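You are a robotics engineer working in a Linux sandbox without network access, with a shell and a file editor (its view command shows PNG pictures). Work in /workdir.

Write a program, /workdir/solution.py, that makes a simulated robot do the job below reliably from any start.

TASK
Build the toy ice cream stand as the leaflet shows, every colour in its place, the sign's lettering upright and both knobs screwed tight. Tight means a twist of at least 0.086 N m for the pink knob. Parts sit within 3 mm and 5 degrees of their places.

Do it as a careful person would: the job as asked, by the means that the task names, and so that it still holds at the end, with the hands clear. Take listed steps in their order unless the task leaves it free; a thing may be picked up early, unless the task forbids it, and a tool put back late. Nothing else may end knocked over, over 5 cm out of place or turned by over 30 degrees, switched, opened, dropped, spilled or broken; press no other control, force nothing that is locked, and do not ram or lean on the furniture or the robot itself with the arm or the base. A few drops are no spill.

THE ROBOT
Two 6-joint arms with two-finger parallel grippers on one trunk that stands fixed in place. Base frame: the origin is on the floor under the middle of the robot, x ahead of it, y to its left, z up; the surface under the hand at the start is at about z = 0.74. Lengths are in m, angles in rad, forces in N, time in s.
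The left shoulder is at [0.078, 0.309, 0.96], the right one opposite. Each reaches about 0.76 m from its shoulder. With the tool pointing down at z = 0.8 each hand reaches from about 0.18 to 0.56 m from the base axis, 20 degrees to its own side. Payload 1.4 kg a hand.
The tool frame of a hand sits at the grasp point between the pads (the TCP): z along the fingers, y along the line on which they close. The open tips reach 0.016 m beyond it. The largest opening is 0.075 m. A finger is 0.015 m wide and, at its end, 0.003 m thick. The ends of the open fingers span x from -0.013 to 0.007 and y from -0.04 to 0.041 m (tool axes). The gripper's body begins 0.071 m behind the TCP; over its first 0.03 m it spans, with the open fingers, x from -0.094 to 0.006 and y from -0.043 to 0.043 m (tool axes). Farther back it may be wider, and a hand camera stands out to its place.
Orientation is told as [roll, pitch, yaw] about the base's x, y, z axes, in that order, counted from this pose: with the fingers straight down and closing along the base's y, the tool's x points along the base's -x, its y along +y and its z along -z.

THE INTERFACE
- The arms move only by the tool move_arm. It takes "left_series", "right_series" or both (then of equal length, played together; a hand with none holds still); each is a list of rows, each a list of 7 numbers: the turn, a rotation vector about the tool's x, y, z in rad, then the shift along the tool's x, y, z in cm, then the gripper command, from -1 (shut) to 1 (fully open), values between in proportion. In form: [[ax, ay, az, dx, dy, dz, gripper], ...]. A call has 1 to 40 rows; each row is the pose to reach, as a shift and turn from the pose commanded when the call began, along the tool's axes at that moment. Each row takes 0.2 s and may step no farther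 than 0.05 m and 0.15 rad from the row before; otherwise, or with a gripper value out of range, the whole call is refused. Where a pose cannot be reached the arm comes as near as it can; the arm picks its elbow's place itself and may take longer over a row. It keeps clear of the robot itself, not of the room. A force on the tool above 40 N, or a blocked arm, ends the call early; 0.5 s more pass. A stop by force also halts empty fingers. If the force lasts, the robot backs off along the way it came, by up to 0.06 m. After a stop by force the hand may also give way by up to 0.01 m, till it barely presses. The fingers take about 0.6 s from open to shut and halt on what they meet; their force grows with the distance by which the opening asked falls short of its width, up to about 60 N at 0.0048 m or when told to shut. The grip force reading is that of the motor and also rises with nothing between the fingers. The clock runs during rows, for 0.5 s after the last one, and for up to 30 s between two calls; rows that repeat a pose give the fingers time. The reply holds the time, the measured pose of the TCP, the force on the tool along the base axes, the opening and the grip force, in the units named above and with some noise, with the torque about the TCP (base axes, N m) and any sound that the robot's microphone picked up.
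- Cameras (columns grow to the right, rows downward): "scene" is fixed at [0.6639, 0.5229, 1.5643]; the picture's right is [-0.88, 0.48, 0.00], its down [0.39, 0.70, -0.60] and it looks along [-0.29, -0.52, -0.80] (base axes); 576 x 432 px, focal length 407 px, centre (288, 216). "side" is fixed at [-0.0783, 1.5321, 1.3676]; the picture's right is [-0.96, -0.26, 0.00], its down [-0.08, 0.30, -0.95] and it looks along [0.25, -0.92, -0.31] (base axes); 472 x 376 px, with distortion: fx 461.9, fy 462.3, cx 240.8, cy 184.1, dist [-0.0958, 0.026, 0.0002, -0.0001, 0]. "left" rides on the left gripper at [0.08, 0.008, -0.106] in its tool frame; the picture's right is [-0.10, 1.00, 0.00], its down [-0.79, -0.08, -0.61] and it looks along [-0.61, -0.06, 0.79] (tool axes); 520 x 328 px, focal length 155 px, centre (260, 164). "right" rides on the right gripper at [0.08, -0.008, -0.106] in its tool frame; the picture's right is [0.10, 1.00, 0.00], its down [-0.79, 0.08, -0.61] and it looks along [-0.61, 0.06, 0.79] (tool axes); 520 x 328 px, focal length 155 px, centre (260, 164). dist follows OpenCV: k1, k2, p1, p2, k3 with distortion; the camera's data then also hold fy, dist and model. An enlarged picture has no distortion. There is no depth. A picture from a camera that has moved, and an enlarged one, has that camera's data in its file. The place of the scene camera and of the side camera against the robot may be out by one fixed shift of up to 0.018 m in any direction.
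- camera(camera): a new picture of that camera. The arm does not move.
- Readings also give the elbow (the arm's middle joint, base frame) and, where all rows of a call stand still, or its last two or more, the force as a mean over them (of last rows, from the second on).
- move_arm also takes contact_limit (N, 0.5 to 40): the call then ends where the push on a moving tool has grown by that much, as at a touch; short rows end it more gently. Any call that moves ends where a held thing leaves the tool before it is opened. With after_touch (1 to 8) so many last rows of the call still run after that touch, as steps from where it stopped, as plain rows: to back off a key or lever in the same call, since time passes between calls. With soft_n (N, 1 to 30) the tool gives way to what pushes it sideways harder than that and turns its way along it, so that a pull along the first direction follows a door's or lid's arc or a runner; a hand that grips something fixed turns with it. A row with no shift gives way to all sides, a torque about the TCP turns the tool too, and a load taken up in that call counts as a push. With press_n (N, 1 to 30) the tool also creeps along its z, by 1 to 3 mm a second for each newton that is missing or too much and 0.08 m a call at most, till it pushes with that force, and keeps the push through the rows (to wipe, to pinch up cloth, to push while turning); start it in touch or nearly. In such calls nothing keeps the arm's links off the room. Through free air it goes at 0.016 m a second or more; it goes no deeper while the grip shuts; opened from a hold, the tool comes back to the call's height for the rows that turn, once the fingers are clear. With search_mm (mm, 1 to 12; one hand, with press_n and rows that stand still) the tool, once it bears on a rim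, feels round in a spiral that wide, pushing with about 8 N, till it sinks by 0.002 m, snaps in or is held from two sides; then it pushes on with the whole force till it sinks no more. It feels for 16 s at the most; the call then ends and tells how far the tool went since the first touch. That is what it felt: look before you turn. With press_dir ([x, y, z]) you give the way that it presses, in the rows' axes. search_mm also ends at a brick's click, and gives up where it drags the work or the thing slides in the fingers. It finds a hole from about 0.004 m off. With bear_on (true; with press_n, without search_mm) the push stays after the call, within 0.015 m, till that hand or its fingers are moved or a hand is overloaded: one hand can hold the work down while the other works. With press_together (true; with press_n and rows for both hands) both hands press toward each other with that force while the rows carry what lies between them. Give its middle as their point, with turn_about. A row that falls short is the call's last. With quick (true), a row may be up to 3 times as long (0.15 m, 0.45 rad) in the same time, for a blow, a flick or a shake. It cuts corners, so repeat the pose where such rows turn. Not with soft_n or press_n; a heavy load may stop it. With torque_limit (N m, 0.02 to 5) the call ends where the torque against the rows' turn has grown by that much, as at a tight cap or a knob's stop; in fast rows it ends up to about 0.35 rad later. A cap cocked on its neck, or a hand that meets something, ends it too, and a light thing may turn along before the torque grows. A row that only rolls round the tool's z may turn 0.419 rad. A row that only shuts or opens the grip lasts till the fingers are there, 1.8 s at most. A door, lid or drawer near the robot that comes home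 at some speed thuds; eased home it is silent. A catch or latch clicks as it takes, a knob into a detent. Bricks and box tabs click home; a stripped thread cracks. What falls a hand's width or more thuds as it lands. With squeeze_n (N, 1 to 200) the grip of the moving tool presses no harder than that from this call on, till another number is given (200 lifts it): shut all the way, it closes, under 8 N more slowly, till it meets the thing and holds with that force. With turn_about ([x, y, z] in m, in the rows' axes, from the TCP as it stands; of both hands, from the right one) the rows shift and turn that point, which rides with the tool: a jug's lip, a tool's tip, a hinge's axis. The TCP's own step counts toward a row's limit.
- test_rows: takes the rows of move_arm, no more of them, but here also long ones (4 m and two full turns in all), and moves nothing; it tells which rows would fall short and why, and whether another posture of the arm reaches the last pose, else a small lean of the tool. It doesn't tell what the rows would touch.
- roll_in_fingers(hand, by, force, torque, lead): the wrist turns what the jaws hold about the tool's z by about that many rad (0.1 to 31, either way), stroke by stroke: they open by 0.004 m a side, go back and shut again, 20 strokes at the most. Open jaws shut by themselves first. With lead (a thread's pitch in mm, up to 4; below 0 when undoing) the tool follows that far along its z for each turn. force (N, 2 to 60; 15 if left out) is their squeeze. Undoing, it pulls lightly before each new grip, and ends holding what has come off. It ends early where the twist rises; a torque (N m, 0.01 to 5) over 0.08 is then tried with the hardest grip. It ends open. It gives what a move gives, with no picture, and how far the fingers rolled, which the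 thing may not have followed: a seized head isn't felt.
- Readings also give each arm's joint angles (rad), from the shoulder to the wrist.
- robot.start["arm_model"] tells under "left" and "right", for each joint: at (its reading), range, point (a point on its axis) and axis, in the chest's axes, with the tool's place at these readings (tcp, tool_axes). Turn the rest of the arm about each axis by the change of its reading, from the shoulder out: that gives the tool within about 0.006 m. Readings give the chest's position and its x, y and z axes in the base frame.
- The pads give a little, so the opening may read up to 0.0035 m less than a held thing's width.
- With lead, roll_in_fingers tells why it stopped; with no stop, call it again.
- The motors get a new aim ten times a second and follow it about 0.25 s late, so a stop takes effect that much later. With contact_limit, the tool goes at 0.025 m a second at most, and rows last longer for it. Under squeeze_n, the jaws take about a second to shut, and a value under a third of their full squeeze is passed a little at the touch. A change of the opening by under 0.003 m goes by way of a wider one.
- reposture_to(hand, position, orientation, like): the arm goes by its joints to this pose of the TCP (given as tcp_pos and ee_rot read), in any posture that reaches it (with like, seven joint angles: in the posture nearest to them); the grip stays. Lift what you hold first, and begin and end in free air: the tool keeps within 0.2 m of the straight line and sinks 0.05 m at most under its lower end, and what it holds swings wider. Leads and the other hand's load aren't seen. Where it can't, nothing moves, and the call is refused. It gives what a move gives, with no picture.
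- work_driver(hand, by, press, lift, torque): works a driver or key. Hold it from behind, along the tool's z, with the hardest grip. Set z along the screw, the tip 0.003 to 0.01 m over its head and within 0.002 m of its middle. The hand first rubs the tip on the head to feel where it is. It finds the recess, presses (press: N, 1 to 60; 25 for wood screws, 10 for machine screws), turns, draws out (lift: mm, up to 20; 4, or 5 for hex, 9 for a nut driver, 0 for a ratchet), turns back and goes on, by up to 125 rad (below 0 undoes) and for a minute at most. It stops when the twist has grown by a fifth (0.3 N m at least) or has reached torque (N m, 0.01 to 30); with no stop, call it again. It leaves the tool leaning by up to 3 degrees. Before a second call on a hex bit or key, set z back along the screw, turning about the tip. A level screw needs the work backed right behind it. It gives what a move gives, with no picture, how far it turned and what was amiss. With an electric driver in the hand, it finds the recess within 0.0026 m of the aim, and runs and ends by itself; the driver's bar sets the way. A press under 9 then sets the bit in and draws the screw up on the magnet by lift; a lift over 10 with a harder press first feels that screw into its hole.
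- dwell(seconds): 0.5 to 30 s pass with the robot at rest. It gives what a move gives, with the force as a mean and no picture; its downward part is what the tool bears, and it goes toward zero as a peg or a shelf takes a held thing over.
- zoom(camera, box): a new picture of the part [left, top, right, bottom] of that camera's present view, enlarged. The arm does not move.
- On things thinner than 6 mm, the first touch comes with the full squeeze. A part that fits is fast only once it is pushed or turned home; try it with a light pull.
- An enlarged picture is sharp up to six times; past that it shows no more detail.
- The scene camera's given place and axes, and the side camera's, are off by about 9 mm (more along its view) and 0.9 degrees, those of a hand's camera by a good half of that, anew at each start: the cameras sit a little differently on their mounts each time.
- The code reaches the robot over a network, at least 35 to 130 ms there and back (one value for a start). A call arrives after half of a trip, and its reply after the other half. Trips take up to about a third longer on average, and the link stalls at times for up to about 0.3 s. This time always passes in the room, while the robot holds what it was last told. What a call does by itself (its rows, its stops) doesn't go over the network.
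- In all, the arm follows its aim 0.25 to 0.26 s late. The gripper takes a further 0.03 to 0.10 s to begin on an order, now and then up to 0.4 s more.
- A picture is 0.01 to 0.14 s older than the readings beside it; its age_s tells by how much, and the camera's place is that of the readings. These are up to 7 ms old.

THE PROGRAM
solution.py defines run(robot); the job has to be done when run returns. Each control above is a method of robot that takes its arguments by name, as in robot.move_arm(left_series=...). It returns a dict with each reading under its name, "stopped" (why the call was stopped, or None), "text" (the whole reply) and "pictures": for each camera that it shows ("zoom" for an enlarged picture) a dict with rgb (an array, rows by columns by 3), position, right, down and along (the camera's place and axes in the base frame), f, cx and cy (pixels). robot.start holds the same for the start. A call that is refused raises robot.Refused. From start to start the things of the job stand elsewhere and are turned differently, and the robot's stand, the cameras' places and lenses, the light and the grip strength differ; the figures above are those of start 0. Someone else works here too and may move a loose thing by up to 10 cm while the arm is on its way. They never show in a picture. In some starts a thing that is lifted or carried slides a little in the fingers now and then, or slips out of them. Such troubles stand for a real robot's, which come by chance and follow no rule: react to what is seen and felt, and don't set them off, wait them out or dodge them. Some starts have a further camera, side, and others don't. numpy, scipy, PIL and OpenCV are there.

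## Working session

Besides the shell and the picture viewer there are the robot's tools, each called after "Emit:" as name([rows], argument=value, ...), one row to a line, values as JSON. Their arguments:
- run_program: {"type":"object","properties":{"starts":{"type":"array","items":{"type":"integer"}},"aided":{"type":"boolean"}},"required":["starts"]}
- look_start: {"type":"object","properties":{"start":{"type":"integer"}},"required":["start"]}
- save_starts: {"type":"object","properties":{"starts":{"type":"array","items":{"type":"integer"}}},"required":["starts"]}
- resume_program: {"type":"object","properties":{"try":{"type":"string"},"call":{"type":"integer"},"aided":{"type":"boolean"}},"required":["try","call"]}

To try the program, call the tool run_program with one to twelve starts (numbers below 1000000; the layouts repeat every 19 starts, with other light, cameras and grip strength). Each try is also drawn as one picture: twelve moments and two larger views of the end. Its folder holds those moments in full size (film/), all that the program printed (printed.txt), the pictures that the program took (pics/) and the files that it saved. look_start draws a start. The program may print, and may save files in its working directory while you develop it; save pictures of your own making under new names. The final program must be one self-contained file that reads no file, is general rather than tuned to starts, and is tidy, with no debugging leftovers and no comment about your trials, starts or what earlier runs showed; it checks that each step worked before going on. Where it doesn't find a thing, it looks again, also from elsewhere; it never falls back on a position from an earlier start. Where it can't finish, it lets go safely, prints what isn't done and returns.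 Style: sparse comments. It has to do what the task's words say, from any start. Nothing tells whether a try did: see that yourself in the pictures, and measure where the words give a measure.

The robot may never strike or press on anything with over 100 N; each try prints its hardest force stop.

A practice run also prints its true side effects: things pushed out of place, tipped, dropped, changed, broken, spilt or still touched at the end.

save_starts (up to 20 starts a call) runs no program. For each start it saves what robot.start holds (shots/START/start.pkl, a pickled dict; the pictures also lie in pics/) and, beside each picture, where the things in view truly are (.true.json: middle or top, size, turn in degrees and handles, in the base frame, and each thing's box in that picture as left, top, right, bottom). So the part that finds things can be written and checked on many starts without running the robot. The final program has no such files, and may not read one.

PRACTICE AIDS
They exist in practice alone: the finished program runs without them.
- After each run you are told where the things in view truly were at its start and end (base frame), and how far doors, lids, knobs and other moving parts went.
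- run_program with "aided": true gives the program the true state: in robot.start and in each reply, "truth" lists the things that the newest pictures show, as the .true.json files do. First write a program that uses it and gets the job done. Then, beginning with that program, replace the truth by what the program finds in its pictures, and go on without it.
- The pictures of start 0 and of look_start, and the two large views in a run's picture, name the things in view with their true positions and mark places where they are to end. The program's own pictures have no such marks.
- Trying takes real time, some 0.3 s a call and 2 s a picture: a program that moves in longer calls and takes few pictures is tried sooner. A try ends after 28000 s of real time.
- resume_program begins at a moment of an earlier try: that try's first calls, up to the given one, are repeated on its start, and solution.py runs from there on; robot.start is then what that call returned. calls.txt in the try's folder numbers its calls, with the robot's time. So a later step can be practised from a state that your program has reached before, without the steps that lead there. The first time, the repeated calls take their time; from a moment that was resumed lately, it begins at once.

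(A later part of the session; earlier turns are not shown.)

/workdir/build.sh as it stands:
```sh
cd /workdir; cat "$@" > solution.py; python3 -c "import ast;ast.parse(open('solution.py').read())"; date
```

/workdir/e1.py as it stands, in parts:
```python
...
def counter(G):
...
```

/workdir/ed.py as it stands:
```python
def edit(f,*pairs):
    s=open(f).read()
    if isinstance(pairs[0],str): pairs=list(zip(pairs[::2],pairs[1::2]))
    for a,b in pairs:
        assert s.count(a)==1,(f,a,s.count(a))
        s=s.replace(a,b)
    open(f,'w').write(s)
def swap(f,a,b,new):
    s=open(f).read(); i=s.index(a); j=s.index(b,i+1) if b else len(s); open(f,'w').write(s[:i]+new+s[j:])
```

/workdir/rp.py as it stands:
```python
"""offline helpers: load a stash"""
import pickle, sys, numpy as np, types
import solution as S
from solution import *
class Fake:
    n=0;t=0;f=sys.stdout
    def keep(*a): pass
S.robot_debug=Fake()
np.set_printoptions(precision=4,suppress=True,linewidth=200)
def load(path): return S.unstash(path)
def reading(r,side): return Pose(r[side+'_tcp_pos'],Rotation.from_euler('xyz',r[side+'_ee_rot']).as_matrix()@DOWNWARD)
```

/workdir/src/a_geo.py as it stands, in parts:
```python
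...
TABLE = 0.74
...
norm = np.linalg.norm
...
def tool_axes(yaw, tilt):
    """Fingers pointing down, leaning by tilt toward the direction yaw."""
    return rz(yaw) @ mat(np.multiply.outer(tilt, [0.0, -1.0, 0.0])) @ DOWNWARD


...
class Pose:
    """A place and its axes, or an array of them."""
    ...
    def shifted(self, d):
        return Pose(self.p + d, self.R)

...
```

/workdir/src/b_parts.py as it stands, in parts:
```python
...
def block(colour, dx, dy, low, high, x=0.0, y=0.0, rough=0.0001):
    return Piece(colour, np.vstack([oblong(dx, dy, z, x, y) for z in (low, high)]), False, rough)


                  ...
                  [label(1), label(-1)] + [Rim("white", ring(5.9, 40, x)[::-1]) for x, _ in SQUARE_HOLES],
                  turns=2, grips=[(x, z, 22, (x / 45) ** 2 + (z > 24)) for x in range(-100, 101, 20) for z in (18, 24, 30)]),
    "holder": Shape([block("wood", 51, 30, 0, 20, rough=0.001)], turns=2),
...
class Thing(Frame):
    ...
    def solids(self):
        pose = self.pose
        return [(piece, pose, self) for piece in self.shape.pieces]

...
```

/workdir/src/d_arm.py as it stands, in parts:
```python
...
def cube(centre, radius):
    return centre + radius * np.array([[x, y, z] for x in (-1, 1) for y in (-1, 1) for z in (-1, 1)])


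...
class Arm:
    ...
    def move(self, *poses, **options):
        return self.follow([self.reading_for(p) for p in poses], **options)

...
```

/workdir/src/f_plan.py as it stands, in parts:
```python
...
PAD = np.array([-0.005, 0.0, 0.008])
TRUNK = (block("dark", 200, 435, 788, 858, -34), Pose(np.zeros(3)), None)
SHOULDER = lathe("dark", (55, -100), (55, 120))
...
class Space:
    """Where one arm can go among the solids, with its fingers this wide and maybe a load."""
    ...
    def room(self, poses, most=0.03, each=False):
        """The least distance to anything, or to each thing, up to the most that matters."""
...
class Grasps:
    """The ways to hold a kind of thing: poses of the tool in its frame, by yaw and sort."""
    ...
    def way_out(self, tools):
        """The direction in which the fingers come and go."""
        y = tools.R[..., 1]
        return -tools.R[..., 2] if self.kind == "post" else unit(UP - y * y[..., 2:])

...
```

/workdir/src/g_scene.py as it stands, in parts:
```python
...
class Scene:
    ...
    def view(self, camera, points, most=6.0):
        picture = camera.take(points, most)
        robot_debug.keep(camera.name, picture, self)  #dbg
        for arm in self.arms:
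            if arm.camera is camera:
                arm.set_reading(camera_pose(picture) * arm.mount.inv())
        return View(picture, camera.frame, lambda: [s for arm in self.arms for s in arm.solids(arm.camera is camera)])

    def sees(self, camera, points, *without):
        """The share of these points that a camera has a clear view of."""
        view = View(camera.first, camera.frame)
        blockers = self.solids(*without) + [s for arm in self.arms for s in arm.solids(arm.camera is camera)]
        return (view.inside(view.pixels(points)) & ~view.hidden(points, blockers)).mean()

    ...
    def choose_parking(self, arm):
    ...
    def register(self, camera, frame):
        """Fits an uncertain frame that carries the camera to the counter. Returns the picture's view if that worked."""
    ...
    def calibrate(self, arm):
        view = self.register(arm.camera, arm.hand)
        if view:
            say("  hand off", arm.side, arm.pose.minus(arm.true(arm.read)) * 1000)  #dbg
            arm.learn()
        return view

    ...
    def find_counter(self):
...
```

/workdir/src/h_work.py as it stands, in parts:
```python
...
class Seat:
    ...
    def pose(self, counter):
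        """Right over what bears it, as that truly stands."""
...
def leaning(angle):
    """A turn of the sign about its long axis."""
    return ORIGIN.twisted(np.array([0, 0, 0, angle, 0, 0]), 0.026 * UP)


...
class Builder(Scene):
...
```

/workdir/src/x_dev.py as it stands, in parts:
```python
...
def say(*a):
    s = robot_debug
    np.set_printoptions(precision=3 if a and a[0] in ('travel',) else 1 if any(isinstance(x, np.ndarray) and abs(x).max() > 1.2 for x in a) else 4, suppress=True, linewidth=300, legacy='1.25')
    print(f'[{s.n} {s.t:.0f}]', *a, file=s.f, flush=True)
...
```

Emit:
run_program(starts=[0,13,17,12], aided=true)

```text
start 0: the program ran to its end; ended at 102 s after 69 calls; force stops 0; side effects: ices sign is still touched; picture: runs/022_start0/film.png
truly, at the start (base frame, m): toy ice cream counter middle [0.353, 0.009, 0.758], turned -86.0 degrees; toy cone middle [0.565, 0.172, 0.773], turned -76.0 degrees; pink toy scoop middle [0.288, -0.204, 0.762], turned 14.0 degrees; brown toy scoop middle [0.222, -0.373, 0.762], turned -62.0 degrees; toy cream swirl middle [0.476, 0.13, 0.757], turned -176.0 degrees; toy cone middle [0.411, -0.338, 0.773], turned 139.0 degrees; yellow toy scoop middle [0.438, 0.341, 0.762], turned -159.0 degrees; green toy scoop middle [0.345, 0.197, 0.762], turned -71.0 degrees; toy cherry middle [0.248, -0.278, 0.754], turned 32.0 degrees; toy cone middle [0.308, 0.278, 0.773], turned 123.0 degrees; blue toy scoop middle [0.572, 0.074, 0.762], turned -83.0 degrees; purple toy scoop middle [0.311, 0.394, 0.762], turned 85.0 degrees; toy toffee stick middle [0.307, -0.324, 0.759], turned 110.0 degrees; green post middle [0.515, -0.089, 0.851], turned -121.0 degrees; green post middle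 [0.486, -0.137, 0.851], turned -121.0 degrees; ice cream sign middle [0.197, 0.015, 0.76], turned -96.0 degrees
truly, at the end (base frame, m): toy ice cream counter middle [0.353, 0.009, 0.758], turned -86.0 degrees; toy cone middle [0.565, 0.172, 0.773], turned -76.0 degrees; pink toy scoop middle [0.288, -0.204, 0.762], turned 14.0 degrees; brown toy scoop middle [0.222, -0.373, 0.762], turned -62.0 degrees; toy cream swirl middle [0.476, 0.13, 0.757], turned -176.0 degrees; toy cone middle [0.411, -0.338, 0.773], turned 139.0 degrees; yellow toy scoop middle [0.438, 0.341, 0.762], turned -159.0 degrees; green toy scoop middle [0.345, 0.197, 0.762], turned -71.0 degrees; toy cherry middle [0.248, -0.278, 0.754], turned 32.0 degrees; toy cone middle [0.308, 0.278, 0.773], turned 123.0 degrees; blue toy scoop middle [0.572, 0.074, 0.762], turned -83.0 degrees; purple toy scoop middle [0.311, 0.394, 0.762], turned 85.0 degrees; toy toffee stick middle [0.307, -0.324, 0.759], turned 110.0 degrees; green post middle [0.515, -0.089, 0.851], turned -121.0 degrees; green post middle [0.486, -0.137, 0.851], turned -121.0 degrees; ice cream sign middle [0.204, 0.017, 0.785], turned -96.0 degrees
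    ~~^^^^^^^
  File "solution.py", line 1809, in run
    b.place(arm,spot); b.release(arm,spot); robot.mark(b)
    ~~~~~~~^^^^^^^^^^
  File "solution.py", line 1483, in place
    raise Trouble(f"no way to set the {thing.kind} as it is held")
<run_path>.Trouble: no way to set the sign as it is held

start 13: the program ran to its end; ended at 180 s after 131 calls; force stops 0; side effects: none; picture: runs/022_start13/film.png
truly, at the start (base frame, m): toy ice cream counter middle [0.444, 0.004, 0.758], turned 10.0 degrees; toy cone middle [0.271, 0.403, 0.773], turned -2.0 degrees; pink toy scoop middle [0.231, -0.228, 0.762], turned -102.0 degrees; brown toy scoop middle [0.345, -0.361, 0.762], turned 107.0 degrees; toy cream swirl middle [0.515, 0.164, 0.757], turned 146.0 degrees; toy cone middle [0.35, -0.286, 0.773], turned 35.0 degrees; yellow toy scoop middle [0.303, 0.175, 0.762], turned -60.0 degrees; green toy scoop middle [0.239, 0.327, 0.762], turned -148.0 degrees; toy cherry middle [0.41, -0.285, 0.754], turned 90.0 degrees; toy cone middle [0.439, 0.149, 0.773], turned 173.0 degrees; blue toy scoop middle [0.509, -0.372, 0.762], turned 133.0 degrees; purple toy scoop middle [0.514, 0.333, 0.762], turned -16.0 degrees; toy toffee stick middle [0.328, -0.206, 0.759], turned -153.0 degrees; green post middle [0.458, -0.143, 0.851], turned -121.0 degrees; green post middle [0.429, -0.191, 0.851], turned -121.0 degrees; ice cream sign middle [0.198, 0.052, 0.76], turned -93.0 degrees
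truly, at the end (base frame, m): toy ice cream counter middle [0.444, 0.004, 0.758], turned 10.0 degrees; toy cone middle [0.271, 0.403, 0.773], turned -2.0 degrees; pink toy scoop middle [0.231, -0.228, 0.762], turned -102.0 degrees; brown toy scoop middle [0.345, -0.361, 0.762], turned 107.0 degrees; toy cream swirl middle [0.515, 0.164, 0.757], turned 146.0 degrees; toy cone middle [0.35, -0.286, 0.773], turned 35.0 degrees; yellow toy scoop middle [0.303, 0.175, 0.762], turned -60.0 degrees; green toy scoop middle [0.239, 0.327, 0.762], turned -148.0 degrees; toy cherry middle [0.41, -0.285, 0.754], turned 90.0 degrees; toy cone middle [0.439, 0.149, 0.773], turned 173.0 degrees; blue toy scoop middle [0.509, -0.372, 0.762], turned 133.0 degrees; purple toy scoop middle [0.514, 0.333, 0.762], turned -16.0 degrees; toy toffee stick middle [0.328, -0.206, 0.759], turned -153.0 degrees; green post middle [0.458, -0.143, 0.851], turned -121.0 degrees; green post middle [0.429, -0.191, 0.851], turned -121.0 degrees; ice cream sign middle [0.246, 0.042, 0.76], turned -90.0 degrees

start 17: the program ran to its end; ended at 91 s after 70 calls; force stops 0; side effects: ices sign is still touched; picture: runs/022_start17/film.png
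truly, at the start (base frame, m): toy ice cream counter middle [0.365, -0.097, 0.758], turned -99.0 degrees; toy cone middle [0.503, 0.114, 0.773], turned -175.0 degrees; pink toy scoop middle [0.253, -0.29, 0.762], turned 52.0 degrees; brown toy scoop middle [0.289, -0.424, 0.762], turned -45.0 degrees; toy cream swirl middle [0.397, 0.194, 0.757], turned -118.0 degrees; toy cone middle [0.529, -0.02, 0.773], turned -159.0 degrees; yellow toy scoop middle [0.555, 0.22, 0.762], turned -21.0 degrees; green toy scoop middle [0.212, 0.11, 0.762], turned 33.0 degrees; toy cherry middle [0.415, -0.36, 0.754], turned 75.0 degrees; toy cone middle [0.572, 0.097, 0.773], turned -81.0 degrees; blue toy scoop middle [0.537, -0.111, 0.762], turned 179.0 degrees; purple toy scoop middle [0.254, 0.229, 0.762], turned 155.0 degrees; toy toffee stick middle [0.445, -0.421, 0.759], turned 145.0 degrees; green post middle [0.533, -0.217, 0.851], turned -92.0 degrees; green post middle [0.531, -0.272, 0.851], turned -92.0 degrees; ice cream sign middle [0.194, -0.093, 0.76], turned -92.0 degrees
truly, at the end (base frame, m): toy ice cream counter middle [0.365, -0.097, 0.758], turned -99.0 degrees; toy cone middle [0.503, 0.114, 0.773], turned -175.0 degrees; pink toy scoop middle [0.253, -0.29, 0.762], turned 52.0 degrees; brown toy scoop middle [0.289, -0.424, 0.762], turned -45.0 degrees; toy cream swirl middle [0.397, 0.194, 0.757], turned -118.0 degrees; toy cone middle [0.529, -0.02, 0.773], turned -159.0 degrees; yellow toy scoop middle [0.555, 0.22, 0.762], turned -21.0 degrees; green toy scoop middle [0.212, 0.11, 0.762], turned 33.0 degrees; toy cherry middle [0.415, -0.36, 0.754], turned 75.0 degrees; toy cone middle [0.572, 0.097, 0.773], turned -81.0 degrees; blue toy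 scoop middle [0.537, -0.111, 0.762], turned 179.0 degrees; purple toy scoop middle [0.254, 0.229, 0.762], turned 155.0 degrees; toy toffee stick middle [0.445, -0.421, 0.759], turned 145.0 degrees; green post middle [0.533, -0.217, 0.851], turned -92.0 degrees; green post middle [0.531, -0.272, 0.851], turned -92.0 degrees; ice cream sign middle [0.202, -0.092, 0.785], turned -91.0 degrees
    ~~^^^^^^^
  File "solution.py", line 1809, in run
    b.place(arm,spot); b.release(arm,spot); robot.mark(b)
    ~~~~~~~^^^^^^^^^^
  File "solution.py", line 1483, in place
    raise Trouble(f"no way to set the {thing.kind} as it is held")
<run_path>.Trouble: no way to set the sign as it is held

start 12: the program ran to its end; ended at 217 s after 133 calls; force stops 0; side effects: none; picture: runs/022_start12/film.png
truly, at the start (base frame, m): toy ice cream counter middle [0.458, -0.115, 0.758], turned -89.0 degrees; toy cone middle [0.504, 0.342, 0.773], turned 61.0 degrees; pink toy scoop middle [0.514, -0.426, 0.762], turned -28.0 degrees; brown toy scoop middle [0.414, -0.359, 0.762], turned 5.0 degrees; toy cream swirl middle [0.472, 0.277, 0.757], turned -94.0 degrees; toy cone middle [0.693, -0.159, 0.773], turned -56.0 degrees; yellow toy scoop middle [0.664, 0.247, 0.762], turned 24.0 degrees; green toy scoop middle [0.311, 0.109, 0.762], turned 61.0 degrees; toy cherry middle [0.297, -0.194, 0.754], turned 145.0 degrees; toy cone middle [0.492, 0.103, 0.773], turned -16.0 degrees; blue toy scoop middle [0.689, -0.332, 0.762], turned 98.0 degrees; purple toy scoop middle [0.427, 0.19, 0.762], turned 24.0 degrees; toy toffee stick middle [0.472, -0.304, 0.759], turned 27.0 degrees; green post middle [0.585, -0.292, 0.851], turned -90.0 degrees; green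 post middle [0.585, -0.348, 0.851], turned -90.0 degrees; ice cream sign middle [0.357, -0.108, 0.76], turned -89.0 degrees
truly, at the end (base frame, m): toy ice cream counter middle [0.458, -0.115, 0.758], turned -89.0 degrees; toy cone middle [0.504, 0.342, 0.773], turned 61.0 degrees; pink toy scoop middle [0.514, -0.426, 0.762], turned -28.0 degrees; brown toy scoop middle [0.414, -0.359, 0.762], turned 5.0 degrees; toy cream swirl middle [0.472, 0.277, 0.757], turned -94.0 degrees; toy cone middle [0.693, -0.159, 0.773], turned -56.0 degrees; yellow toy scoop middle [0.664, 0.247, 0.762], turned 24.0 degrees; green toy scoop middle [0.311, 0.109, 0.762], turned 61.0 degrees; toy cherry middle [0.297, -0.194, 0.754], turned 145.0 degrees; toy cone middle [0.492, 0.103, 0.773], turned -16.0 degrees; blue toy scoop middle [0.689, -0.332, 0.762], turned 98.0 degrees; purple toy scoop middle [0.427, 0.19, 0.762], turned 24.0 degrees; toy toffee stick middle [0.472, -0.304, 0.759], turned 27.0 degrees; green post middle [0.585, -0.292, 0.851], turned -90.0 degrees; green post middle [0.585, -0.348, 0.851], turned -90.0 degrees; ice cream sign middle [0.306, -0.055, 0.76], turned -119.0 degrees
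```

```bash
cd /workdir; sed -n 20,40p top.txt | cut -c1-100; for s in 0 13 17 12; do echo == $s; sed -n '/STASH m01/,$p' runs/022_start$s/dbg.txt | cut -c1-330 | head -48; done
```

```text
    1 root      10 -10   67624  12808   9636 S   4.9   0.3   1:07.78 process_a+
    2 root      20   0       0      0      0 S   0.0   0.0   0:00.00 kthreadd
    3 root      20   0       0      0      0 S   0.0   0.0   0:00.00 pool_work+
    4 root       0 -20       0      0      0 I   0.0   0.0   0:00.00 kworker/R+
    5 root       0 -20       0      0      0 I   0.0   0.0   0:00.00 kworker/R+
  PID USER      PR  NI    VIRT    RES    SHR S  %CPU  %MEM     TIME+ COMMAND
  441 root      20   0   20620  14892   5544 S   4.9   0.4   2:26.35 python3.13
    1 root      10 -10   67620  12804   9636 S   0.0   0.3   1:07.81 process_a+
    2 root      20   0       0      0      0 S   0.0   0.0   0:00.00 kthreadd
    3 root      20   0       0      0      0 S   0.0   0.0   0:00.00 pool_work+
    4 root       0 -20       0      0      0 I   0.0   0.0   0:00.00 kworker/R+
  PID USER      PR  NI    VIRT    RES    SHR S  %CPU  %MEM     TIME+ COMMAND
 4945 agent     20   0  419100 102632  51952 R  86.0   2.5   0:01.06 python3.13
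 4947 agent     20   0  375372  89356  48988 R  86.0   2.2   0:00.98 python3.13
 4939 agent     20   0   19472  15688   8764 S   4.5   0.4   0:00.09 python3.13
    1 root      10 -10   72512  16728   9636 S   0.0   0.4   1:07.98 process_a+
    2 root      20   0       0      0      0 S   0.0   0.0   0:00.00 kthreadd
  PID USER      PR  NI    VIRT    RES    SHR S  %CPU  %MEM     TIME+ COMMAND
 4947 agent     20   0  497068 111564  56248 R 102.9   2.7   0:05.39 python3.13
 4917 agent     20   0   19788  16084   8756 S   9.8   0.4   0:00.22 python3.13
 4923 agent     20   0  501956 116228  56024 S   9.8   2.8   0:04.57 python3.13
== 0
[58 68] STASH m01 call 58
[58 68] openings [('left', 0.26, 0.2, 1), ('left', 0.3, 0.2, 3), ('left', 0.4, -1.2, 1), ('right', 0.26, 0.3, 5), ('right', 0.3, 0.2, 16), ('right', 0.34, -0.4, 1)] 9.871845960617065
[58 68] pick right -0.7421438984583144 [-60.   0.  30.] tilt 0 0.3000000000000005
[59 68]    >> test_rows right hand would fall short: row 16, 17, 18, 19, 20, 21, 22, 23, 24, 25, 26, 27, 28, 29, 30 (row 16: the arm would meet the robot's body; short by 0.004 m and 0.0 rad; no clear posture reaches the last pose from here)
[59 68] trunk room [ 30.   30.   29.6  27.6  25.6  23.6  21.6  19.6  17.6  15.6  13.6  11.6   9.6   7.6   5.6   3.6   1.6  -0.4  -2.4  -4.4  -6.4  -7.9  -9.9 -10.6 -12.6 -14.6 -16.6 -18.6 -20.6 -22.6]
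[60 68]    >> test_rows right hand would fall short: row 6, 7, 8, 9, 10, 11, 12, 13, 14, 15, 16, 17, 18, 19, 20, 21, 22, 23, 24, 25, 26, 27, 28, 29, 30 (row 6: the arm would meet the robot's body; short by 0.005 m and 0.0 rad; no clear posture reaches the last pose from here)
[60 68] trunk room [  9.6   7.6   5.6   3.6   1.6  -0.4  -2.4  -4.4  -6.4  -8.4 -10.4 -11.4 -13.4 -15.4 -10.2 -12.2 -14.2 -16.2 -18.2 -20.2 -22.2 -24.2 -26.2 -28.2 -30.2 -32.2 -33.9 -33.9 -34.6 -35.5]
[60 68] travel right [array([ 0.266, -0.07 ,  0.898]), array([0.221, 0.07 , 0.825])]
[63 95]   look sign:0.43[124, 214] hand [ -0.7  -0.4  -1.8  -3.4 -13.5   0.9]
[63 95]     truth-est sign [-0.8821 -0.6091 -0.0681] tilt 0 est 0.2 dyaw 0.1 age 0
[65 97]   look sign:0.83[106] hand [ 0.1 -0.4  0.5  0.8 -6.5  0.6]
[65 97]     truth-est sign [-0.4906 -0.6386 -0.0425] tilt 0 est 0.3 dyaw -0.1 age 0
[66 99]   at grasp [ 0.4  1.   0.3  3.2 -6.3 -2.2]
[67 100]   width 0.0216 0.022
[68 101]     truth-est sign [ 0.9864 -0.1465  0.0755] tilt 19 est 18.0 dyaw -0.6 age 0
[68 101] force [ 3.7  6.6 -3.3]
[69 101] Traceback (most recent call last):
  File "solution.py", line 1779, in run
    try: go(robot)
         ~~^^^^^^^
  File "solution.py", line 1809, in run
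    b.place(arm,spot); b.release(arm,spot); robot.mark(b)
    ~~~~~~~^^^^^^^^^^
  File "solution.py", line 1483, in place
    raise Trouble(f"no way to set the {thing.kind} as it is held")
<run_path>.Trouble: no way to set the sign as it is held

[69 101] real 185 s
== 13
[58 67] STASH m01 call 58
[58 67] openings [('left', 0.12, 0.8, 10), ('left', 0.2, 0.8, 97), ('left', 0.26, 0.5, 138), ('left', 0.3, 0.3, 153), ('left', 0.34, 0.0, 114), ('left', 0.4, -0.3, 57), ('right', 0.2, 0.5, 3), ('right', 0.26, 0.5, 59), ('right', 0.3, 0.3, 91), ('right', 0.34, 0.0, 81), ('right', 0.4, -0.3, 31)] 11.198816537857056
[58 67] pick left 2.853211822762342 [ 0.  0. 24.] tilt 20 0.2599999999999996
[59 67]    >> test_rows left hand would fall short: row 16, 17, 18, 19, 20, 21, 22, 23, 24, 25, 26, 27, 28, 29, 30 (row 16: the arm would meet the robot's body; short by 0.004 m and 0.0 rad; no clear posture reaches the last pose from here)
[59 67] trunk room [ 30.   30.   29.8  27.8  25.8  23.8  21.8  19.8  17.8  15.8  13.8  11.8   9.8   7.8   5.8   3.8   1.8  -0.2  -2.2  -4.2  -6.2  -8.2 -10.2 -11.1 -13.1 -15.1 -17.1 -19.1 -21.1 -23.1]
[60 67]    >> test_rows left hand would fall short: row 6, 7, 8, 9, 10, 11, 12, 13, 14, 15, 16, 17, 18, 19, 20, 21, 22, 23, 24, 25, 26, 27, 28, 29, 30 (row 6: the arm would meet the robot's body; short by 0.004 m and 0.0 rad; no clear posture reaches the last pose from here)
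[60 67] trunk room [ 13.   11.    9.    7.    5.    3.    1.   -1.   -3.   -5.   -7.   -9.  -10.1 -11.1 -13.1 -11.4 -13.4 -15.4 -17.4 -19.4 -21.4 -22.2 -24.2 -26.2 -28.2 -30.2 -31.6 -33.1 -35.1 -37. ]
[60 67] travel left [array([0.267, 0.312, 0.916]), array([0.216, 0.05 , 0.818])]
[64 97]   look sign:0.59[90, 180, 122] hand [-0.4  0.6 -0.4  2.2 -0.1 -0.9]
[64 97]     truth-est sign [0.9 1.9 0. ] tilt 0 est 0.1 dyaw -0.5 age 0
[66 100]   look sign:0.80[61] hand [ 0.0872 -0.0197  0.0728  0.3692 -0.0305 -0.1124]
[66 100]     truth-est sign [1.2 1.7 0. ] tilt 0 est 0.1 dyaw -0.6 age 0
[67 101]   at grasp [-1.2 -0.   0.1  3.3 -1.  -4.6]
[68 102]   width 0.0217 0.022
[69 104]     truth-est sign [0.7243 1.0724 1.1908] tilt 14 est 15.4 dyaw 0.4 age 0
[69 104] force [ 1.2 -2.7 -3.6]
[70 104] travel left [array([0.243, 0.036, 0.805]), array([0.25 , 0.037, 0.794])]
[75 106]   look sign:0.75[55, 23, 209, 197] counter:0.90[27, 197, 118, 0] hand [-0.9 -0.7 -1.   3.6 -4.8 -1.4]
[75 106]     truth-est sign [0.  1.5 0.4] tilt 1 est 1.9 dyaw -0.6 age 0
[79 108]   look sign:0.75[59, 204, 198] counter:0.92[20, 144, 4] hand [-0.0782 -0.0725 -0.4237  0.6983  0.0469  0.6346]
[79 108]     truth-est sign [-0.4  1.3  0.6] tilt 0 est 0.5 dyaw -0.6 age 0
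[79 108]   aim [ 1.6  1.4  8.4  4.8 -7.5  5.7]
[80 111]   down [-0.8 -0.6 -0.9 -5.9  1.9  1.5] [-2.2  1.7  5.4]
[80 111]     truth-est sign [0.7964 1.0602 0.8685] tilt 1 est 0.4 dyaw -0.4 age 0
[80 111]   home [-0.8 -0.6 -0.9 -5.9  1.9  1.5] [-2.2  1.7  5.4]
[85 114]   look sign:0.75[87, 251, 243] counter:0.91[24, 151, 4] hand [ 0.0907  0.282   0.1976  1.0327 -0.3085 -0.4799]
[85 114]   confirm [   0.1   -1.    -1.1  -18.4    2.  3137.5]
[85 114]     truth-est sign [0.2 1.6 1.1] tilt 0 est 0.7 dyaw -0.1 age 0
[85 114] STASH m02 call 85
[85 114] pick left 2.353200152961149 [60.  0. 24.] tilt 20
[85 114] travel left [array([ 0.249, -0.024,  0.819])]
[89 132]   look counter:0.93[58, 112, 7] sign:0.68[45, 242, 244] hand [ 0.2  0.3  0.2  0.9 -0.2  1.7]
[89 132]     truth-est sign [-0.   2.5  0.6] tilt 0 est 0.8 dyaw -0.1 age 0
[91 134]   look counter:0.90[54] sign:0.89[48] hand [ 0.5  0.  -0.1 -2.9  0.5  1.2]
[91 134]     truth-est sign [-0.5  2.6  0.3] tilt 0 est 0.9 dyaw 0.0 age 0
[92 136]   at grasp [-1.4  0.7 -0.7  1.9 -4.8  0.5]
[93 137]   width 0.022 0.022
[94 138]     truth-est sign [ 0.3  1.9 -0.2] tilt 1 est 0.9 dyaw 0.1 age 0
[94 138] travel left [array([ 0.25 , -0.022,  0.793])]
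[98 139]   look sign:0.90[34, 10, 152] counter:0.95[4, 197, 4] hand [-0.4  0.   0.1 -1.9  1.6  0.3]
[98 139]     truth-est sign [-1.  -2.6 -2. ] tilt 0 est 1.0 dyaw -0.2 age 0
[101 142]   look sign:0.82[33, 160] counter:0.00[0, 4] hand [-0.1 -0.1 -0.2 -0.8  0.7  1.7]
[101 142]     truth-est sign [-1.4 -2.3 -2.1] tilt 1 est 0.2 dyaw -0.2 age 0
[101 142]   aim [ 0.3  1.   7.1  1.6  3.1 -1.2]
[102 144]   down [-0.2  0.9  1.4 -5.2 -5.4  7.4] [-0.3  0.9  4.2]
[102 144]     truth-est sign [ 0.3 -3.4 -1.4] tilt 0 est 0.4 dyaw -0.7 age 0
[102 144]   home [-0.2  0.9  1.4 -5.2 -5.4  7.4] [-0.3  0.9  4.2]
[107 146]   look sign:0.75[48, 257, 223] counter:0.94[0, 149, 4] hand [ 0.7433  0.3214 -0.9831  0.2629 -0.1852  0.8349]
== 17
[58 64] STASH m01 call 58
[58 64] openings [('right', 0.4, -0.3, 20)] 6.465267896652222
[58 64] pick right 0.1462901678755253 [-40.   0.  30.] tilt 10 0.39999999999999997
[59 64]    >> test_rows right hand would fall short: row 15, 16, 17, 18, 19, 20, 21, 22, 23, 24, 25, 26, 27, 28, 29, 30 (row 15: the arm would meet the robot's body; short by 0.004 m and 0.0 rad; no clear posture reaches the last pose from here)
[59 64] trunk room [ 30.   30.   28.5  26.5  24.5  22.5  20.5  18.5  16.5  14.5  12.5  10.5   8.5   6.5   4.5   2.5   0.5  -1.5  -3.5  -5.5  -7.5  -9.5 -11.  -10.5 -11.4 -13.1 -14.1 -15.9 -17.  -18.7]
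[60 64]    >> test_rows right hand would fall short: row 1, 2, 3, 4, 5, 6, 7, 8, 9, 10, 11, 12, 13, 14, 15, 16, 17, 18, 19, 20, 21, 22, 23, 24, 25, 26, 27, 28, 29, 30 (row 1: the arm would meet the robot's body; short by 0.058 m and 0.244 rad; no clear posture reaches the last pose from here)
[60 64] trunk room [  1.3  -0.7  -2.7  -4.7  -6.7  -8.7 -10.7 -11.7 -13.7 -15.7 -10.5 -12.5 -14.5 -16.5 -18.5 -20.5 -22.5 -24.5 -26.5 -10.5 -10.8 -10.8 -10.8 -10.8 -10.9 -10.9 -10.9 -10.9 -10.9 -10.9]
[60 64] travel right [array([ 0.295, -0.24 ,  0.939]), array([ 0.223, -0.064,  0.822])]
[64 84]   look sign:0.66[139, 155, 115] hand [ -0.9   1.   -2.2  -4.2 -11.3  -5.3]
[64 84]     truth-est sign [-1.1923  0.0765 -0.0273] tilt 0 est 0.1 dyaw -0.3 age 0
[66 86]   look sign:0.80[123] hand [-0.3 -0.1  0.3 -0.4 -8.9  1.7]
[66 86]     truth-est sign [-1.4  0.6  0. ] tilt 0 est 0.3 dyaw -0.4 age 0
[67 88]   at grasp [-0.3  0.4 -0.3  2.1  5.   0.1]
[68 89]   width 0.0214 0.022
[69 90]     truth-est sign [-1.1  0.9 -2. ] tilt 24 est 23.3 dyaw 0.2 age 0
[69 90] force [-0.3  1.6 -2.2]
[70 90] Traceback (most recent call last):
  File "solution.py", line 1779, in run
    try: go(robot)
         ~~^^^^^^^
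  File "solution.py", line 1809, in run
    b.place(arm,spot); b.release(arm,spot); robot.mark(b)
    ~~~~~~~^^^^^^^^^^
  File "solution.py", line 1483, in place
    raise Trouble(f"no way to set the {thing.kind} as it is held")
<run_path>.Trouble: no way to set the sign as it is held

[70 90] real 168 s
== 12
[64 77] STASH m01 call 64
[64 77] openings [('left', 0.0, 1.6, 17), ('left', 0.12, 1.0, 2), ('left', 0.12, 1.2, 314), ('left', 0.2, 0.5, 1), ('left', 0.2, 0.8, 322), ('left', 0.26, 0.5, 202), ('left', 0.3, 0.3, 176), ('left', 0.34, 0.0, 140), ('left', 0.4, -0.3, 108), ('right', 0.0, 1.9, 42), ('right', 0.12, 1.1, 15), ('right', 0.12, 1.2, 504), ('right',
[64 77] pick left 3.5040398377996023 [ 0.  0. 24.] tilt 20 0.11999999999999908
[65 77]    >> test_rows every row is in reach
[65 77] trunk room [30. 30. 30. 30. 30. 30. 30. 30. 30. 30. 30. 30. 30. 30. 30. 30. 30. 30. 30. 30. 30. 30. 30. 30. 30. 30. 30. 30. 30. 30.]
[66 77]    >> test_rows every row is in reach
[66 77] trunk room [30. 30. 30. 30. 30. 30. 30. 30. 30. 30. 30. 30. 30. 30. 30. 30. 30. 30. 30. 30. 30. 30. 30. 30. 30. 30. 30. 30. 30. 30.]
[66 77] travel left [array([0.253, 0.366, 0.988]), array([0.314, 0.229, 0.951]), array([0.309, 0.069, 0.895]), array([ 0.356, -0.135,  0.819])]
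[70 114]   look counter:0.94[183, 200, 171] sign:0.57[94, 210, 242] hand [ 1.4  0.5 -1.7 -1.7  1.3  0.9]
[70 114]     truth-est sign [ 0.187  -0.2343  0.0471] tilt 0 est 0.1 dyaw -0.0 age 0
[72 117]   look counter:0.91[153] sign:0.91[76] hand [-0.3  0.6  0.8  0.4  2.3 -1.8]
[72 117]     truth-est sign [ 0.7262 -0.2335  0.1689] tilt 0 est 0.2 dyaw -0.0 age 0
[73 119]   at grasp [-2.7  0.8 -0.3 -5.5  5.3 -3.9]
[74 121]   width 0.0218 0.022
[75 122]     truth-est sign [ 0.8493  0.7972 -0.0167] tilt 6 est 6.2 dyaw -0.1 age 0
[75 122] force [ 1.5 -1.7 -3.6]
[76 122] travel left [array([ 0.349, -0.119,  0.82 ]), array([ 0.314, -0.083,  0.824]), array([ 0.314, -0.083,  0.794])]
[80 126]   look sign:0.86[77, 34, 113] counter:0.95[5, 220, 68] hand [-0.8  0.2  0.5  3.5 -2.7 -2.9]
[80 126]     truth-est sign [ 0.7 -0.8  1.6] tilt 1 est 0.9 dyaw -0.3 age 0
[83 128]   look sign:0.86[80, 98] counter:0.80[4, 57] hand [ 0.2  0.  -0.   0.2 -0.   1.7]
[83 128]     truth-est sign [0.3905 0.589  0.971 ] tilt 0 est 0.1 dyaw -0.3 age 0
[83 128]   aim [-0.3  0.1  7.  -1.2  1.9 -1.9]
[84 131]   down [-0.1 -0.2 -1.2 -6.   3.3 -4.8] [-1.3  1.   0.1]
[84 131]     truth-est sign [ 1.2 -1.2  1.2] tilt 1 est 0.4 dyaw -0.1 age 0
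[84 131]   home [-0.1 -0.2 -1.2 -6.   3.3 -4.8] [-1.3  1.   0.1]
[88 133]   look sign:0.85[106, 136] counter:0.74[28, 61] hand [ 0.7  0.5  0.5  1.2 -0.8 -1.1]
[88 133]   confirm [   1.1   -1.    -0.3   17.1   -9.9 3136. ]
[88 133]     truth-est sign [-0.1359 -0.1791  0.3352] tilt 0 est 0.7 dyaw -0.1 age 0
[88 133] STASH m02 call 88
[88 133] pick right 2.3532001529611506 [-60.   0.  24.] tilt 20
[88 133] travel left [array([0.303, 0.133, 0.942]), array([0.293, 0.301, 1.017]), array([0.19, 0.5 , 1.  ])]
[89 156] travel right [array([ 0.348, -0.19 ,  0.885]), array([ 0.338, -0.046,  0.819])]
[93 160]   look sign:0.89[63, 67, 98] hand [ 0.  -0.6 -0.1 -1.1  0.4 -2.4]
[93 160]     truth-est sign [-0.6 -2.5  0.4] tilt 0 est 0.7 dyaw -0.2 age 0
[95 162]   look sign:0.93[66] hand [-0.0323 -0.1451  0.0906  0.3349 -0.1313  0.0299]
[95 162]     truth-est sign [-0.8 -3.2  0.4] tilt 0 est 0.7 dyaw -0.3 age 0
[96 164]   at grasp [-0.4  0.1 -0.7  5.9 -5.   3.5]
[97 165]   width 0.0215 0.022
[98 167]     truth-est sign [-0.8 -2.6  0. ] tilt 1 est 1.5 dyaw -0.3 age 0
[98 167] travel right [array([ 0.336, -0.045,  0.793])]
[102 168]   look sign:0.82[29, 17, 110] counter:0.92[16, 206, 68] hand [ 0.4 -1.1 -1.4 -2.2 -0.9 -4.8]
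[102 168]     truth-est sign [-1.4 -2.8  0.6] tilt 0 est 0.4 dyaw -0.0 age 0
[105 170]   look sign:0.83[29, 99] counter:0.81[14, 58] hand [-0.0267  0.1137  0.1402 -0.1071 -0.0688  0.076 ]
[105 170]     truth-est sign [-0.5 -1.9  1.3] tilt 0 est 0.1 dyaw 0.4 age 0
[105 170]   aim [ 0.7 -0.4  9.7  1.2 -0.   2.7]
[106 173]   down [ 1.   1.6 -1.6  1.6 -5.6 -4. ] [-0.5 -1.4  4. ]
[106 173]     truth-est sign [-0.7 -2.9  1.6] tilt 1 est 0.3 dyaw -0.2 age 0
[106 173]   home [ 1.   1.6 -1.6  1.6 -5.6 -4. ] [-0.5 -1.4  4. ]
```

```bash
cd /workdir && grep -A22 "pick left.*100\.\|pick right.*100\." runs/022_start13/dbg.txt runs/022_start12/dbg.txt | grep -E "pick|truth" | cut -d: -f2- | cut -c1-150 | sed 's/runs.022_//' | head -16
python3 - <<'E'
from ed import *
edit('src/b_parts.py','grips=[(x, z, 22, (x / 45) ** 2 + (z > 24)) for x in range(-100, 101, 20) for z in (18, 24, 30)]','grips=[(x, z, 22, (x / 60) ** 2 + (z > 24)) for x in range(-120, 121, 30) for z in (22, 30)]')
edit('src/f_plan.py','block("dark", 200, 435, 788, 858, -34)','block("dark", 205, 440, 783, 863, -34)')
E
bash build.sh src/[a-w]_*.py src/x_dev.py exp.py
cat > t2.py <<'E'
from rp import *
for run in ('022_start0','022_start17'):
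  b=load(f'runs/{run}/m01.pkl')
  sign=[t for t in b.things if t.kind=='sign'][0]; print(sign.pose.p,sign.pose.yaw,b.counter.pose.p)
  ghosts=[Thing(s.kind,b.counter.pose*s.local) for s in b.seats[:14]]; b.things=[b.counter,sign]+ghosts
  G=Grasps('sign')
  for arm in b.arms:
   for ang in (-0.2,-0.3,-0.4,-0.5,-0.6):
    tools=sign.pose*leaning(ang)*G.poses; ev=np.full(tools.p.shape[:2],True); T=tools[ev]
    sp=Space(arm,b.solids(),0.036+0.03*abs(ang)); out=G.way_out(T)
    reach=np.min([sp.reach(T.shifted(d*out)) for d in (0,0.025,0.05)],0); ok=reach>0.03
    if not ok.any(): print(ang,'no reach',reach.max()); continue
    R=np.min([sp.room(T.shifted(d*out)[ok],each=True) for d in (0,0.025,0.05)],0)
    own=np.array([s[2] is sign for s in sp.solids]); 
    k=R.min(0).argmax(); g=G.poses[ev][ok][k]
    print(arm.side,ang,ok.sum(),(R.min(0)>0.002).sum(),'floor/trunk',(R[:2,k]*1000).round(1),'own %.1f'%(R[3:][own][:,k].min()*1000),'other %.1f'%(R[3:][~own][:,k].min()*1000),'reach %.2f'%reach[ok][k],g(PAD)*1000,'tilt %.0f'%np.degrees(np.pi-g.lean), 'yaw %.1f'%g.yaw)
E
python3 t2.py
```

```text
[107 146] pick left -0.8072936741993528 [-100.    0.   24.] tilt 20
start13/dbg.txt-[111 165]     truth-est sign [-0.1  1.6  0.7] tilt 0 est 0.9 dyaw -0.6 age 0
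start13/dbg.txt-[113 167]     truth-est sign [-0.2  1.8  0.6] tilt 0 est 0.8 dyaw -0.6 age 0
start13/dbg.txt-[116 171]     truth-est sign [0.7 2.6 0.3] tilt 1 est 1.5 dyaw -0.7 age 0
start13/dbg.txt-[121 172]     truth-est sign [-0.9  2.4  0.3] tilt 1 est 1.3 dyaw -0.2 age 0
start13/dbg.txt-[125 175]     truth-est sign [-1.1  1.9 -0.7] tilt 1 est 0.2 dyaw -0.4 age 0
start13/dbg.txt-[126 178]     truth-est sign [ 0.7  1.6 -0.4] tilt 0 est 0.4 dyaw -0.4 age 0
start13/dbg.txt-[131 180]     truth-est sign [-0.8  1.3  0.4] tilt 0 est 0.7 dyaw -0.5 age 0
[111 176] pick left -0.8072936741993528 [-100.    0.   24.] tilt 20
start12/dbg.txt-[116 200]     truth-est sign [1.6 0.1 0.5] tilt 0 est 0.7 dyaw -0.3 age 0
start12/dbg.txt-[118 203]     truth-est sign [2.6 0.7 0.5] tilt 0 est 0.6 dyaw -0.1 age 0
start12/dbg.txt-[121 208]     truth-est sign [3.7 0.7 0.8] tilt 2 est 1.6 dyaw -0.1 age 0
start12/dbg.txt-[125 209]     truth-est sign [0.8814 1.0714 0.5307] tilt 1 est 1.5 dyaw -0.5 age 0
start12/dbg.txt-[128 211]     truth-est sign [0.5623 0.982  0.0356] tilt 1 est 0.4 dyaw -0.4 age 0
start12/dbg.txt-[129 214]     truth-est sign [ 2.  -0.1  0.3] tilt 0 est 0.2 dyaw 0.6 age 0
start12/dbg.txt-[133 217]     truth-est sign [0.2501 0.5889 0.2107] tilt 0 est 0.5 dyaw 0.4 age 0
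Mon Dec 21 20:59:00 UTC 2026
[0.1971 0.0171 0.74  ] -1.6757522165135885 [0.3531 0.0111 0.74  ]
left -0.2 305 0 floor/trunk [14.9 -7.5] own 7.5 other 15.8 reach 0.45 [-120.    0.   30.] tilt 25 yaw 3.1
left -0.3 303 0 floor/trunk [13.  -1.4] own 7.9 other 0.9 reach 0.59 [-120.    0.   30.] tilt 20 yaw 3.1
left -0.4 301 0 floor/trunk [9.4 1.5] own 8.0 other 3.8 reach 0.36 [-120.    0.   30.] tilt 40 yaw 3.1
left -0.5 297 2 floor/trunk [6.7 3. ] own 7.5 other 9.8 reach 0.25 [-120.    0.   30.] tilt 45 yaw 3.1
left -0.6 292 2 floor/trunk [4.1 2.8] own 6.8 other 5.3 reach 0.23 [-120.    0.   30.] tilt 45 yaw 3.1
right -0.2 297 0 floor/trunk [17.9 -6.4] own 7.6 other 28.2 reach 0.20 [-120.    0.   30.] tilt 0 yaw -0.0
right -0.3 302 0 floor/trunk [14.8 -0.1] own 7.9 other 12.5 reach 0.31 [-120.    0.   30.] tilt 5 yaw -0.0
right -0.4 297 2 floor/trunk [12.3  5.6] own 8.4 other 3.6 reach 0.19 [-120.    0.   30.] tilt 5 yaw -0.0
right -0.5 291 0 floor/trunk [2.  2.5] own 4.9 other -7.9 reach 0.32 [-120.    0.   22.] tilt 10 yaw -0.0
right -0.6 282 0 floor/trunk [ 1.2 -9.8] own 1.7 other -11.1 reach 0.23 [ 0.  0. 30.] tilt 55 yaw -0.0
[ 0.1985 -0.0971  0.74  ] -1.6062711290879719 [ 0.3695 -0.1012  0.74  ]
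left -0.2 279 0 floor/trunk [  9.8 -10.5] own 6.2 other 30.0 reach 0.57 [-90.   0.  22.] tilt 5 yaw 3.1
left -0.3 278 0 floor/trunk [ 13.6 -10.2] own 7.9 other 30.0 reach 0.74 [-120.    0.   30.] tilt 15 yaw 3.1
left -0.4 272 0 floor/trunk [11.6 -9.9] own 8.4 other 20.9 reach 0.70 [-120.    0.   30.] tilt 10 yaw 3.1
left -0.5 262 0 floor/trunk [10.  -9.4] own 9.2 other -4.7 reach 0.33 [-120.    0.   30.] tilt 5 yaw 3.1
left -0.6 248 0 floor/trunk [ 4.4 -9.7] own 6.9 other -6.0 reach 0.29 [-120.    0.   30.] tilt 35 yaw 3.1
right -0.2 326 0 floor/trunk [  6.2 -11.7] own 6.4 other 30.0 reach 0.24 [120.   0.  22.] tilt 40 yaw -0.0
right -0.3 335 0 floor/trunk [  6.5 -10.1] own 6.5 other 24.3 reach 0.65 [30.  0. 22.] tilt 10 yaw -0.0
right -0.4 341 0 floor/trunk [12.3 -5.2] own 8.4 other 29.1 reach 0.53 [-120.    0.   30.] tilt 5 yaw -0.0
right -0.5 348 0 floor/trunk [ 8.  -5.1] own 8.2 other -1.0 reach 0.60 [-120.    0.   30.] tilt 20 yaw -0.0
right -0.6 354 0 floor/trunk [ 6.8 -5.4] own 8.6 other 4.0 reach 0.33 [-120.    0.   30.] tilt 5 yaw -0.0
```

```bash
cd /workdir && cat e14.py; ls runs; ls runs/011_start0 | head -20 | tr '\n' ' '; du -sh runs; df -h . | tail -1; head -30 runs/021_start6/dbg.txt | cut -c1-160
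```

```text
exec(open('lg.py').read())
ims=[]
for n in map(int,sys.argv[1:]):
    log,vs=getlog(f'011_start{n}'); st=pickle.load(open(f'shots/{n}/start.pkl','rb')); T=true_things(vs[0]['truth']); C=T[0]
    class R: start=st
    arms={s:Arm(R,s) for s in SIDES}; t0=time.time()
    for d in vs:
        for s,a in arms.items(): a.set_reading(Pose(*d['arms'][s][:2]))
        d['v'].screens=[x for s,a in arms.items() for x in a.solids(s==d['cam'])].copy
    out=f'start {n}: counter '
    for d in vs:
        if d['name'] in('all','park'):
            f=find([d['v']],'counter',[]); out+=' | '+d['cam']+' '+' '.join('%.2f(%.0f,%.0f)'%(s,norm(t.pose.p-C.pose.p)*1000,np.degrees(wrap(t.pose.yaw-C.pose.yaw))) for s,t in f[:2])
    print(out,'%.1fs'%(time.time()-t0)); views=[]; t0=time.time()
    for i,d in enumerate(vs):
        if d['name']=='counter' and d['cam']!='side':
            v=d['v']; w=vs[i-1]['v'] if d['cam']!='scene' else vs[0]['v']; w.frame=v.frame; v.frame.cov=spread(.012,.012,.02,.03,.03,.03)
            fit([w],[C],rounds=5); v.frame.cov=spread(.006,.006,.006,.01,.01,.01); r=list(fit([v],[C]).values())[0]; v.frame.cov=None
            if r[1]<.6: print('  poor cal',d['cam'],r)
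            if d['cam']=='scene':
                for e in vs:
                    if e['name']=='tile': e['v'].frame=v.frame; views.append(e['v'])
            else: views.append(w)
    known=[C]; out=''
    for kind,cnt in [('leaflet',1),('sign',1),('post',2)]+[(k,1) for k in 'blue purple green pink yellow brown cherry toffee'.split()]+[('knob',2),('cone',3),('swirl',1)]:
        f=find(views,kind,[s for t in known for s in t.solids()]); got=[]
        for s,t in f:
            if not overlaps(t,[x for _,g in got for x in g.solids()]): got.append((s,t))
        err=lambda t:min([norm(t.pose.p-x.pose.p)*1000 for x in T if x.kind==kind] or [-1])
        out+=' %s:'%kind[:3]+','.join('%.2f(%.0f)'%(s,err(t)) for s,t in got[:cnt])+('/%.2f'%got[cnt][0] if len(got)>cnt else '')
        known+=[t for _,t in got[:cnt]]
    print(out,'%.1fs'%(time.time()-t0)); vs[0]['v'].screens=list; ims.append(overlay(vs[0]['v'],known,r=.6))
sheet(ims,f'v/d{sys.argv[1]}.png',cols=3)
002_start3
003_start3
004_start2
004_start8
005_start3
006_start3
007_start3
008_start3
009_start3
010_start3
011_start0
011_start1
011_start2
011_start3
011_start4
011_start5
011_start6
011_start7
011_start8
011_start9
012_start0
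013_start0
014_start7
015_start7
016_start6
016_start7
017_start7
018_start7
019_start7
020_start7
021_start0
021_start12
021_start6
021_start7
022_start0
022_start12
022_start13
022_start17
calls.txt dbg.txt film film.png log.pkl pics printed.txt solution.py 1.5G	runs
/dev/vda        252G  2.9G   79G   4% /
[4 6] counter scene [0.7, 0.45] [ 0.391  -0.0339  0.7413] 1.608583159127759
[5 6] register scene 0 0.95 doubt 0.0152
[7 6] register side 0 0.83 doubt 0.0366
[16 14] register left 0 0.97 doubt 0.0439
[17 14]   hand off left [ -4.4 -21.    2.  -19.6  -3.2  -3.2]
[20 17] register left 0 1.00 doubt 0.0064
[20 17]   hand off left [ 3.1  1.6 -1.3  5.5  7.1  0.4]
[23 20] register left 0 0.92 doubt 0.0060
[23 20]   hand off left [-3.6  0.3 -3.1 -3.4  1.3 -3.2]
[27 24] register right 0 0.99 doubt 0.0345
[28 24]   hand off right [  5.8 -21.8   2.4  16.5 -84.9   8.7]
[31 27] register right 0 1.00 doubt 0.0065
[31 27]   hand off right [-2.6  6.2 -5.1  1.2  1.9 -0.3]
[34 29] register right 0 0.98 doubt 0.0040
[34 29]   hand off right [ 2.2  0.5 -1.   4.7 -0.   4.5]
[36 32] knobs [(0.68, array([0.5412, 0.2561, 0.7401])), (0.64, array([ 0.5661, -0.0026,  0.7399]))]
[36 32] travel left [array([0.335, 0.037, 0.859])]
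[38 38] register left 0 0.98 doubt 0.0071
[38 38]   hand off left [ 5.1  0.6 -0.3 12.6 -1.5 -1.7]
[40 40] fingers left [-0.2 -5.  -1.3  1.8  6.1  9.3] [(96, 0.78125), (102, 0.7549019607843137)]
[42 42] fingers left [-0.3 -4.9 -1.4  2.4  7.7  9.6] [(89, 0.6179775280898876), (101, 0.5643564356435643)]
[42 42] travel left [array([ 0.39 , -0.032,  0.93 ])]
[44 44] register left 0 0.99 doubt 0.0048
[44 44]   hand off left [ 2.7 -2.7 -0.6  9.2  1.7  1.3]
[44 44] travel left [array([ 0.285, -0.017,  0.916])]
[46 48] register left 0 1.00 doubt 0.0033
[46 48]   hand off left [ 0.1  0.8 -1.1  1.2  2.  -0.6]
[46 48] travel left [array([0.262, 0.243, 0.998]), array([0.24, 0.42, 1.  ])]
[47 53] travel right [array([ 0.295, -0.316,  0.962]), array([ 0.315, -0.082,  0.859])]
[49 57] register right 0 1.00 doubt 0.0062
```

```bash
cd /workdir && cat > exp.py <<'E'
CELLS=np.array([[x,y,TABLE+0.025] for x in (0.26,0.45,0.64) for y in (-0.42,-0.22,-0.02,0.18,0.38)])
@guarded
def run(robot):
    b=Builder(robot)
    for arm in b.arms:
        b.choose_parking(arm)
        arm.move(Pose([*arm.pose.p[:2] * [0.9, 1], 1.0], arm.pose.R), arm.parking, rest=1)
    b.find_counter()
    def tiles(camera,far):
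        b.view(camera,cube(CELLS[7],1),1); robot.views[-1]['name']='full'
        for cell in CELLS:
            pts=cube(0,1)*[0.12,0.125,0.03]+cell
            if norm((cell-camera.frame.pose.p)[:2])<far and b.sees(camera,cell+(pts-cell)/2,b.counter)>0.3:
                b.view(camera,pts); robot.views[-1]['name']='tile'; robot.views[-1]['cell']=cell
    for camera in b.fixed:
        if b.register(camera,camera.frame):
            camera.frame.cov=None; tiles(camera,9)
    for arm in b.arms:
        side=-arm.chain.sign
        for x,y,yaw,tilt in ((0.27, 0.3, -0.3, 0.1), (0.33, 0.13, -0.2, 0.15), (0.45, 0.3, 0.0, 0.25)):
            arm.residue=np.zeros(6); arm.move(Pose([x, y * side, 1.03], tool_axes(yaw * side, tilt)), rest=1)
            if b.calibrate(arm): tiles(arm.camera,0.36)
        arm.move(arm.parking)
    say('pictures',len(robot.views))
E
bash build.sh src/[a-w]_*.py src/x_dev.py exp.py
```

```text
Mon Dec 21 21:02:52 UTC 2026
```

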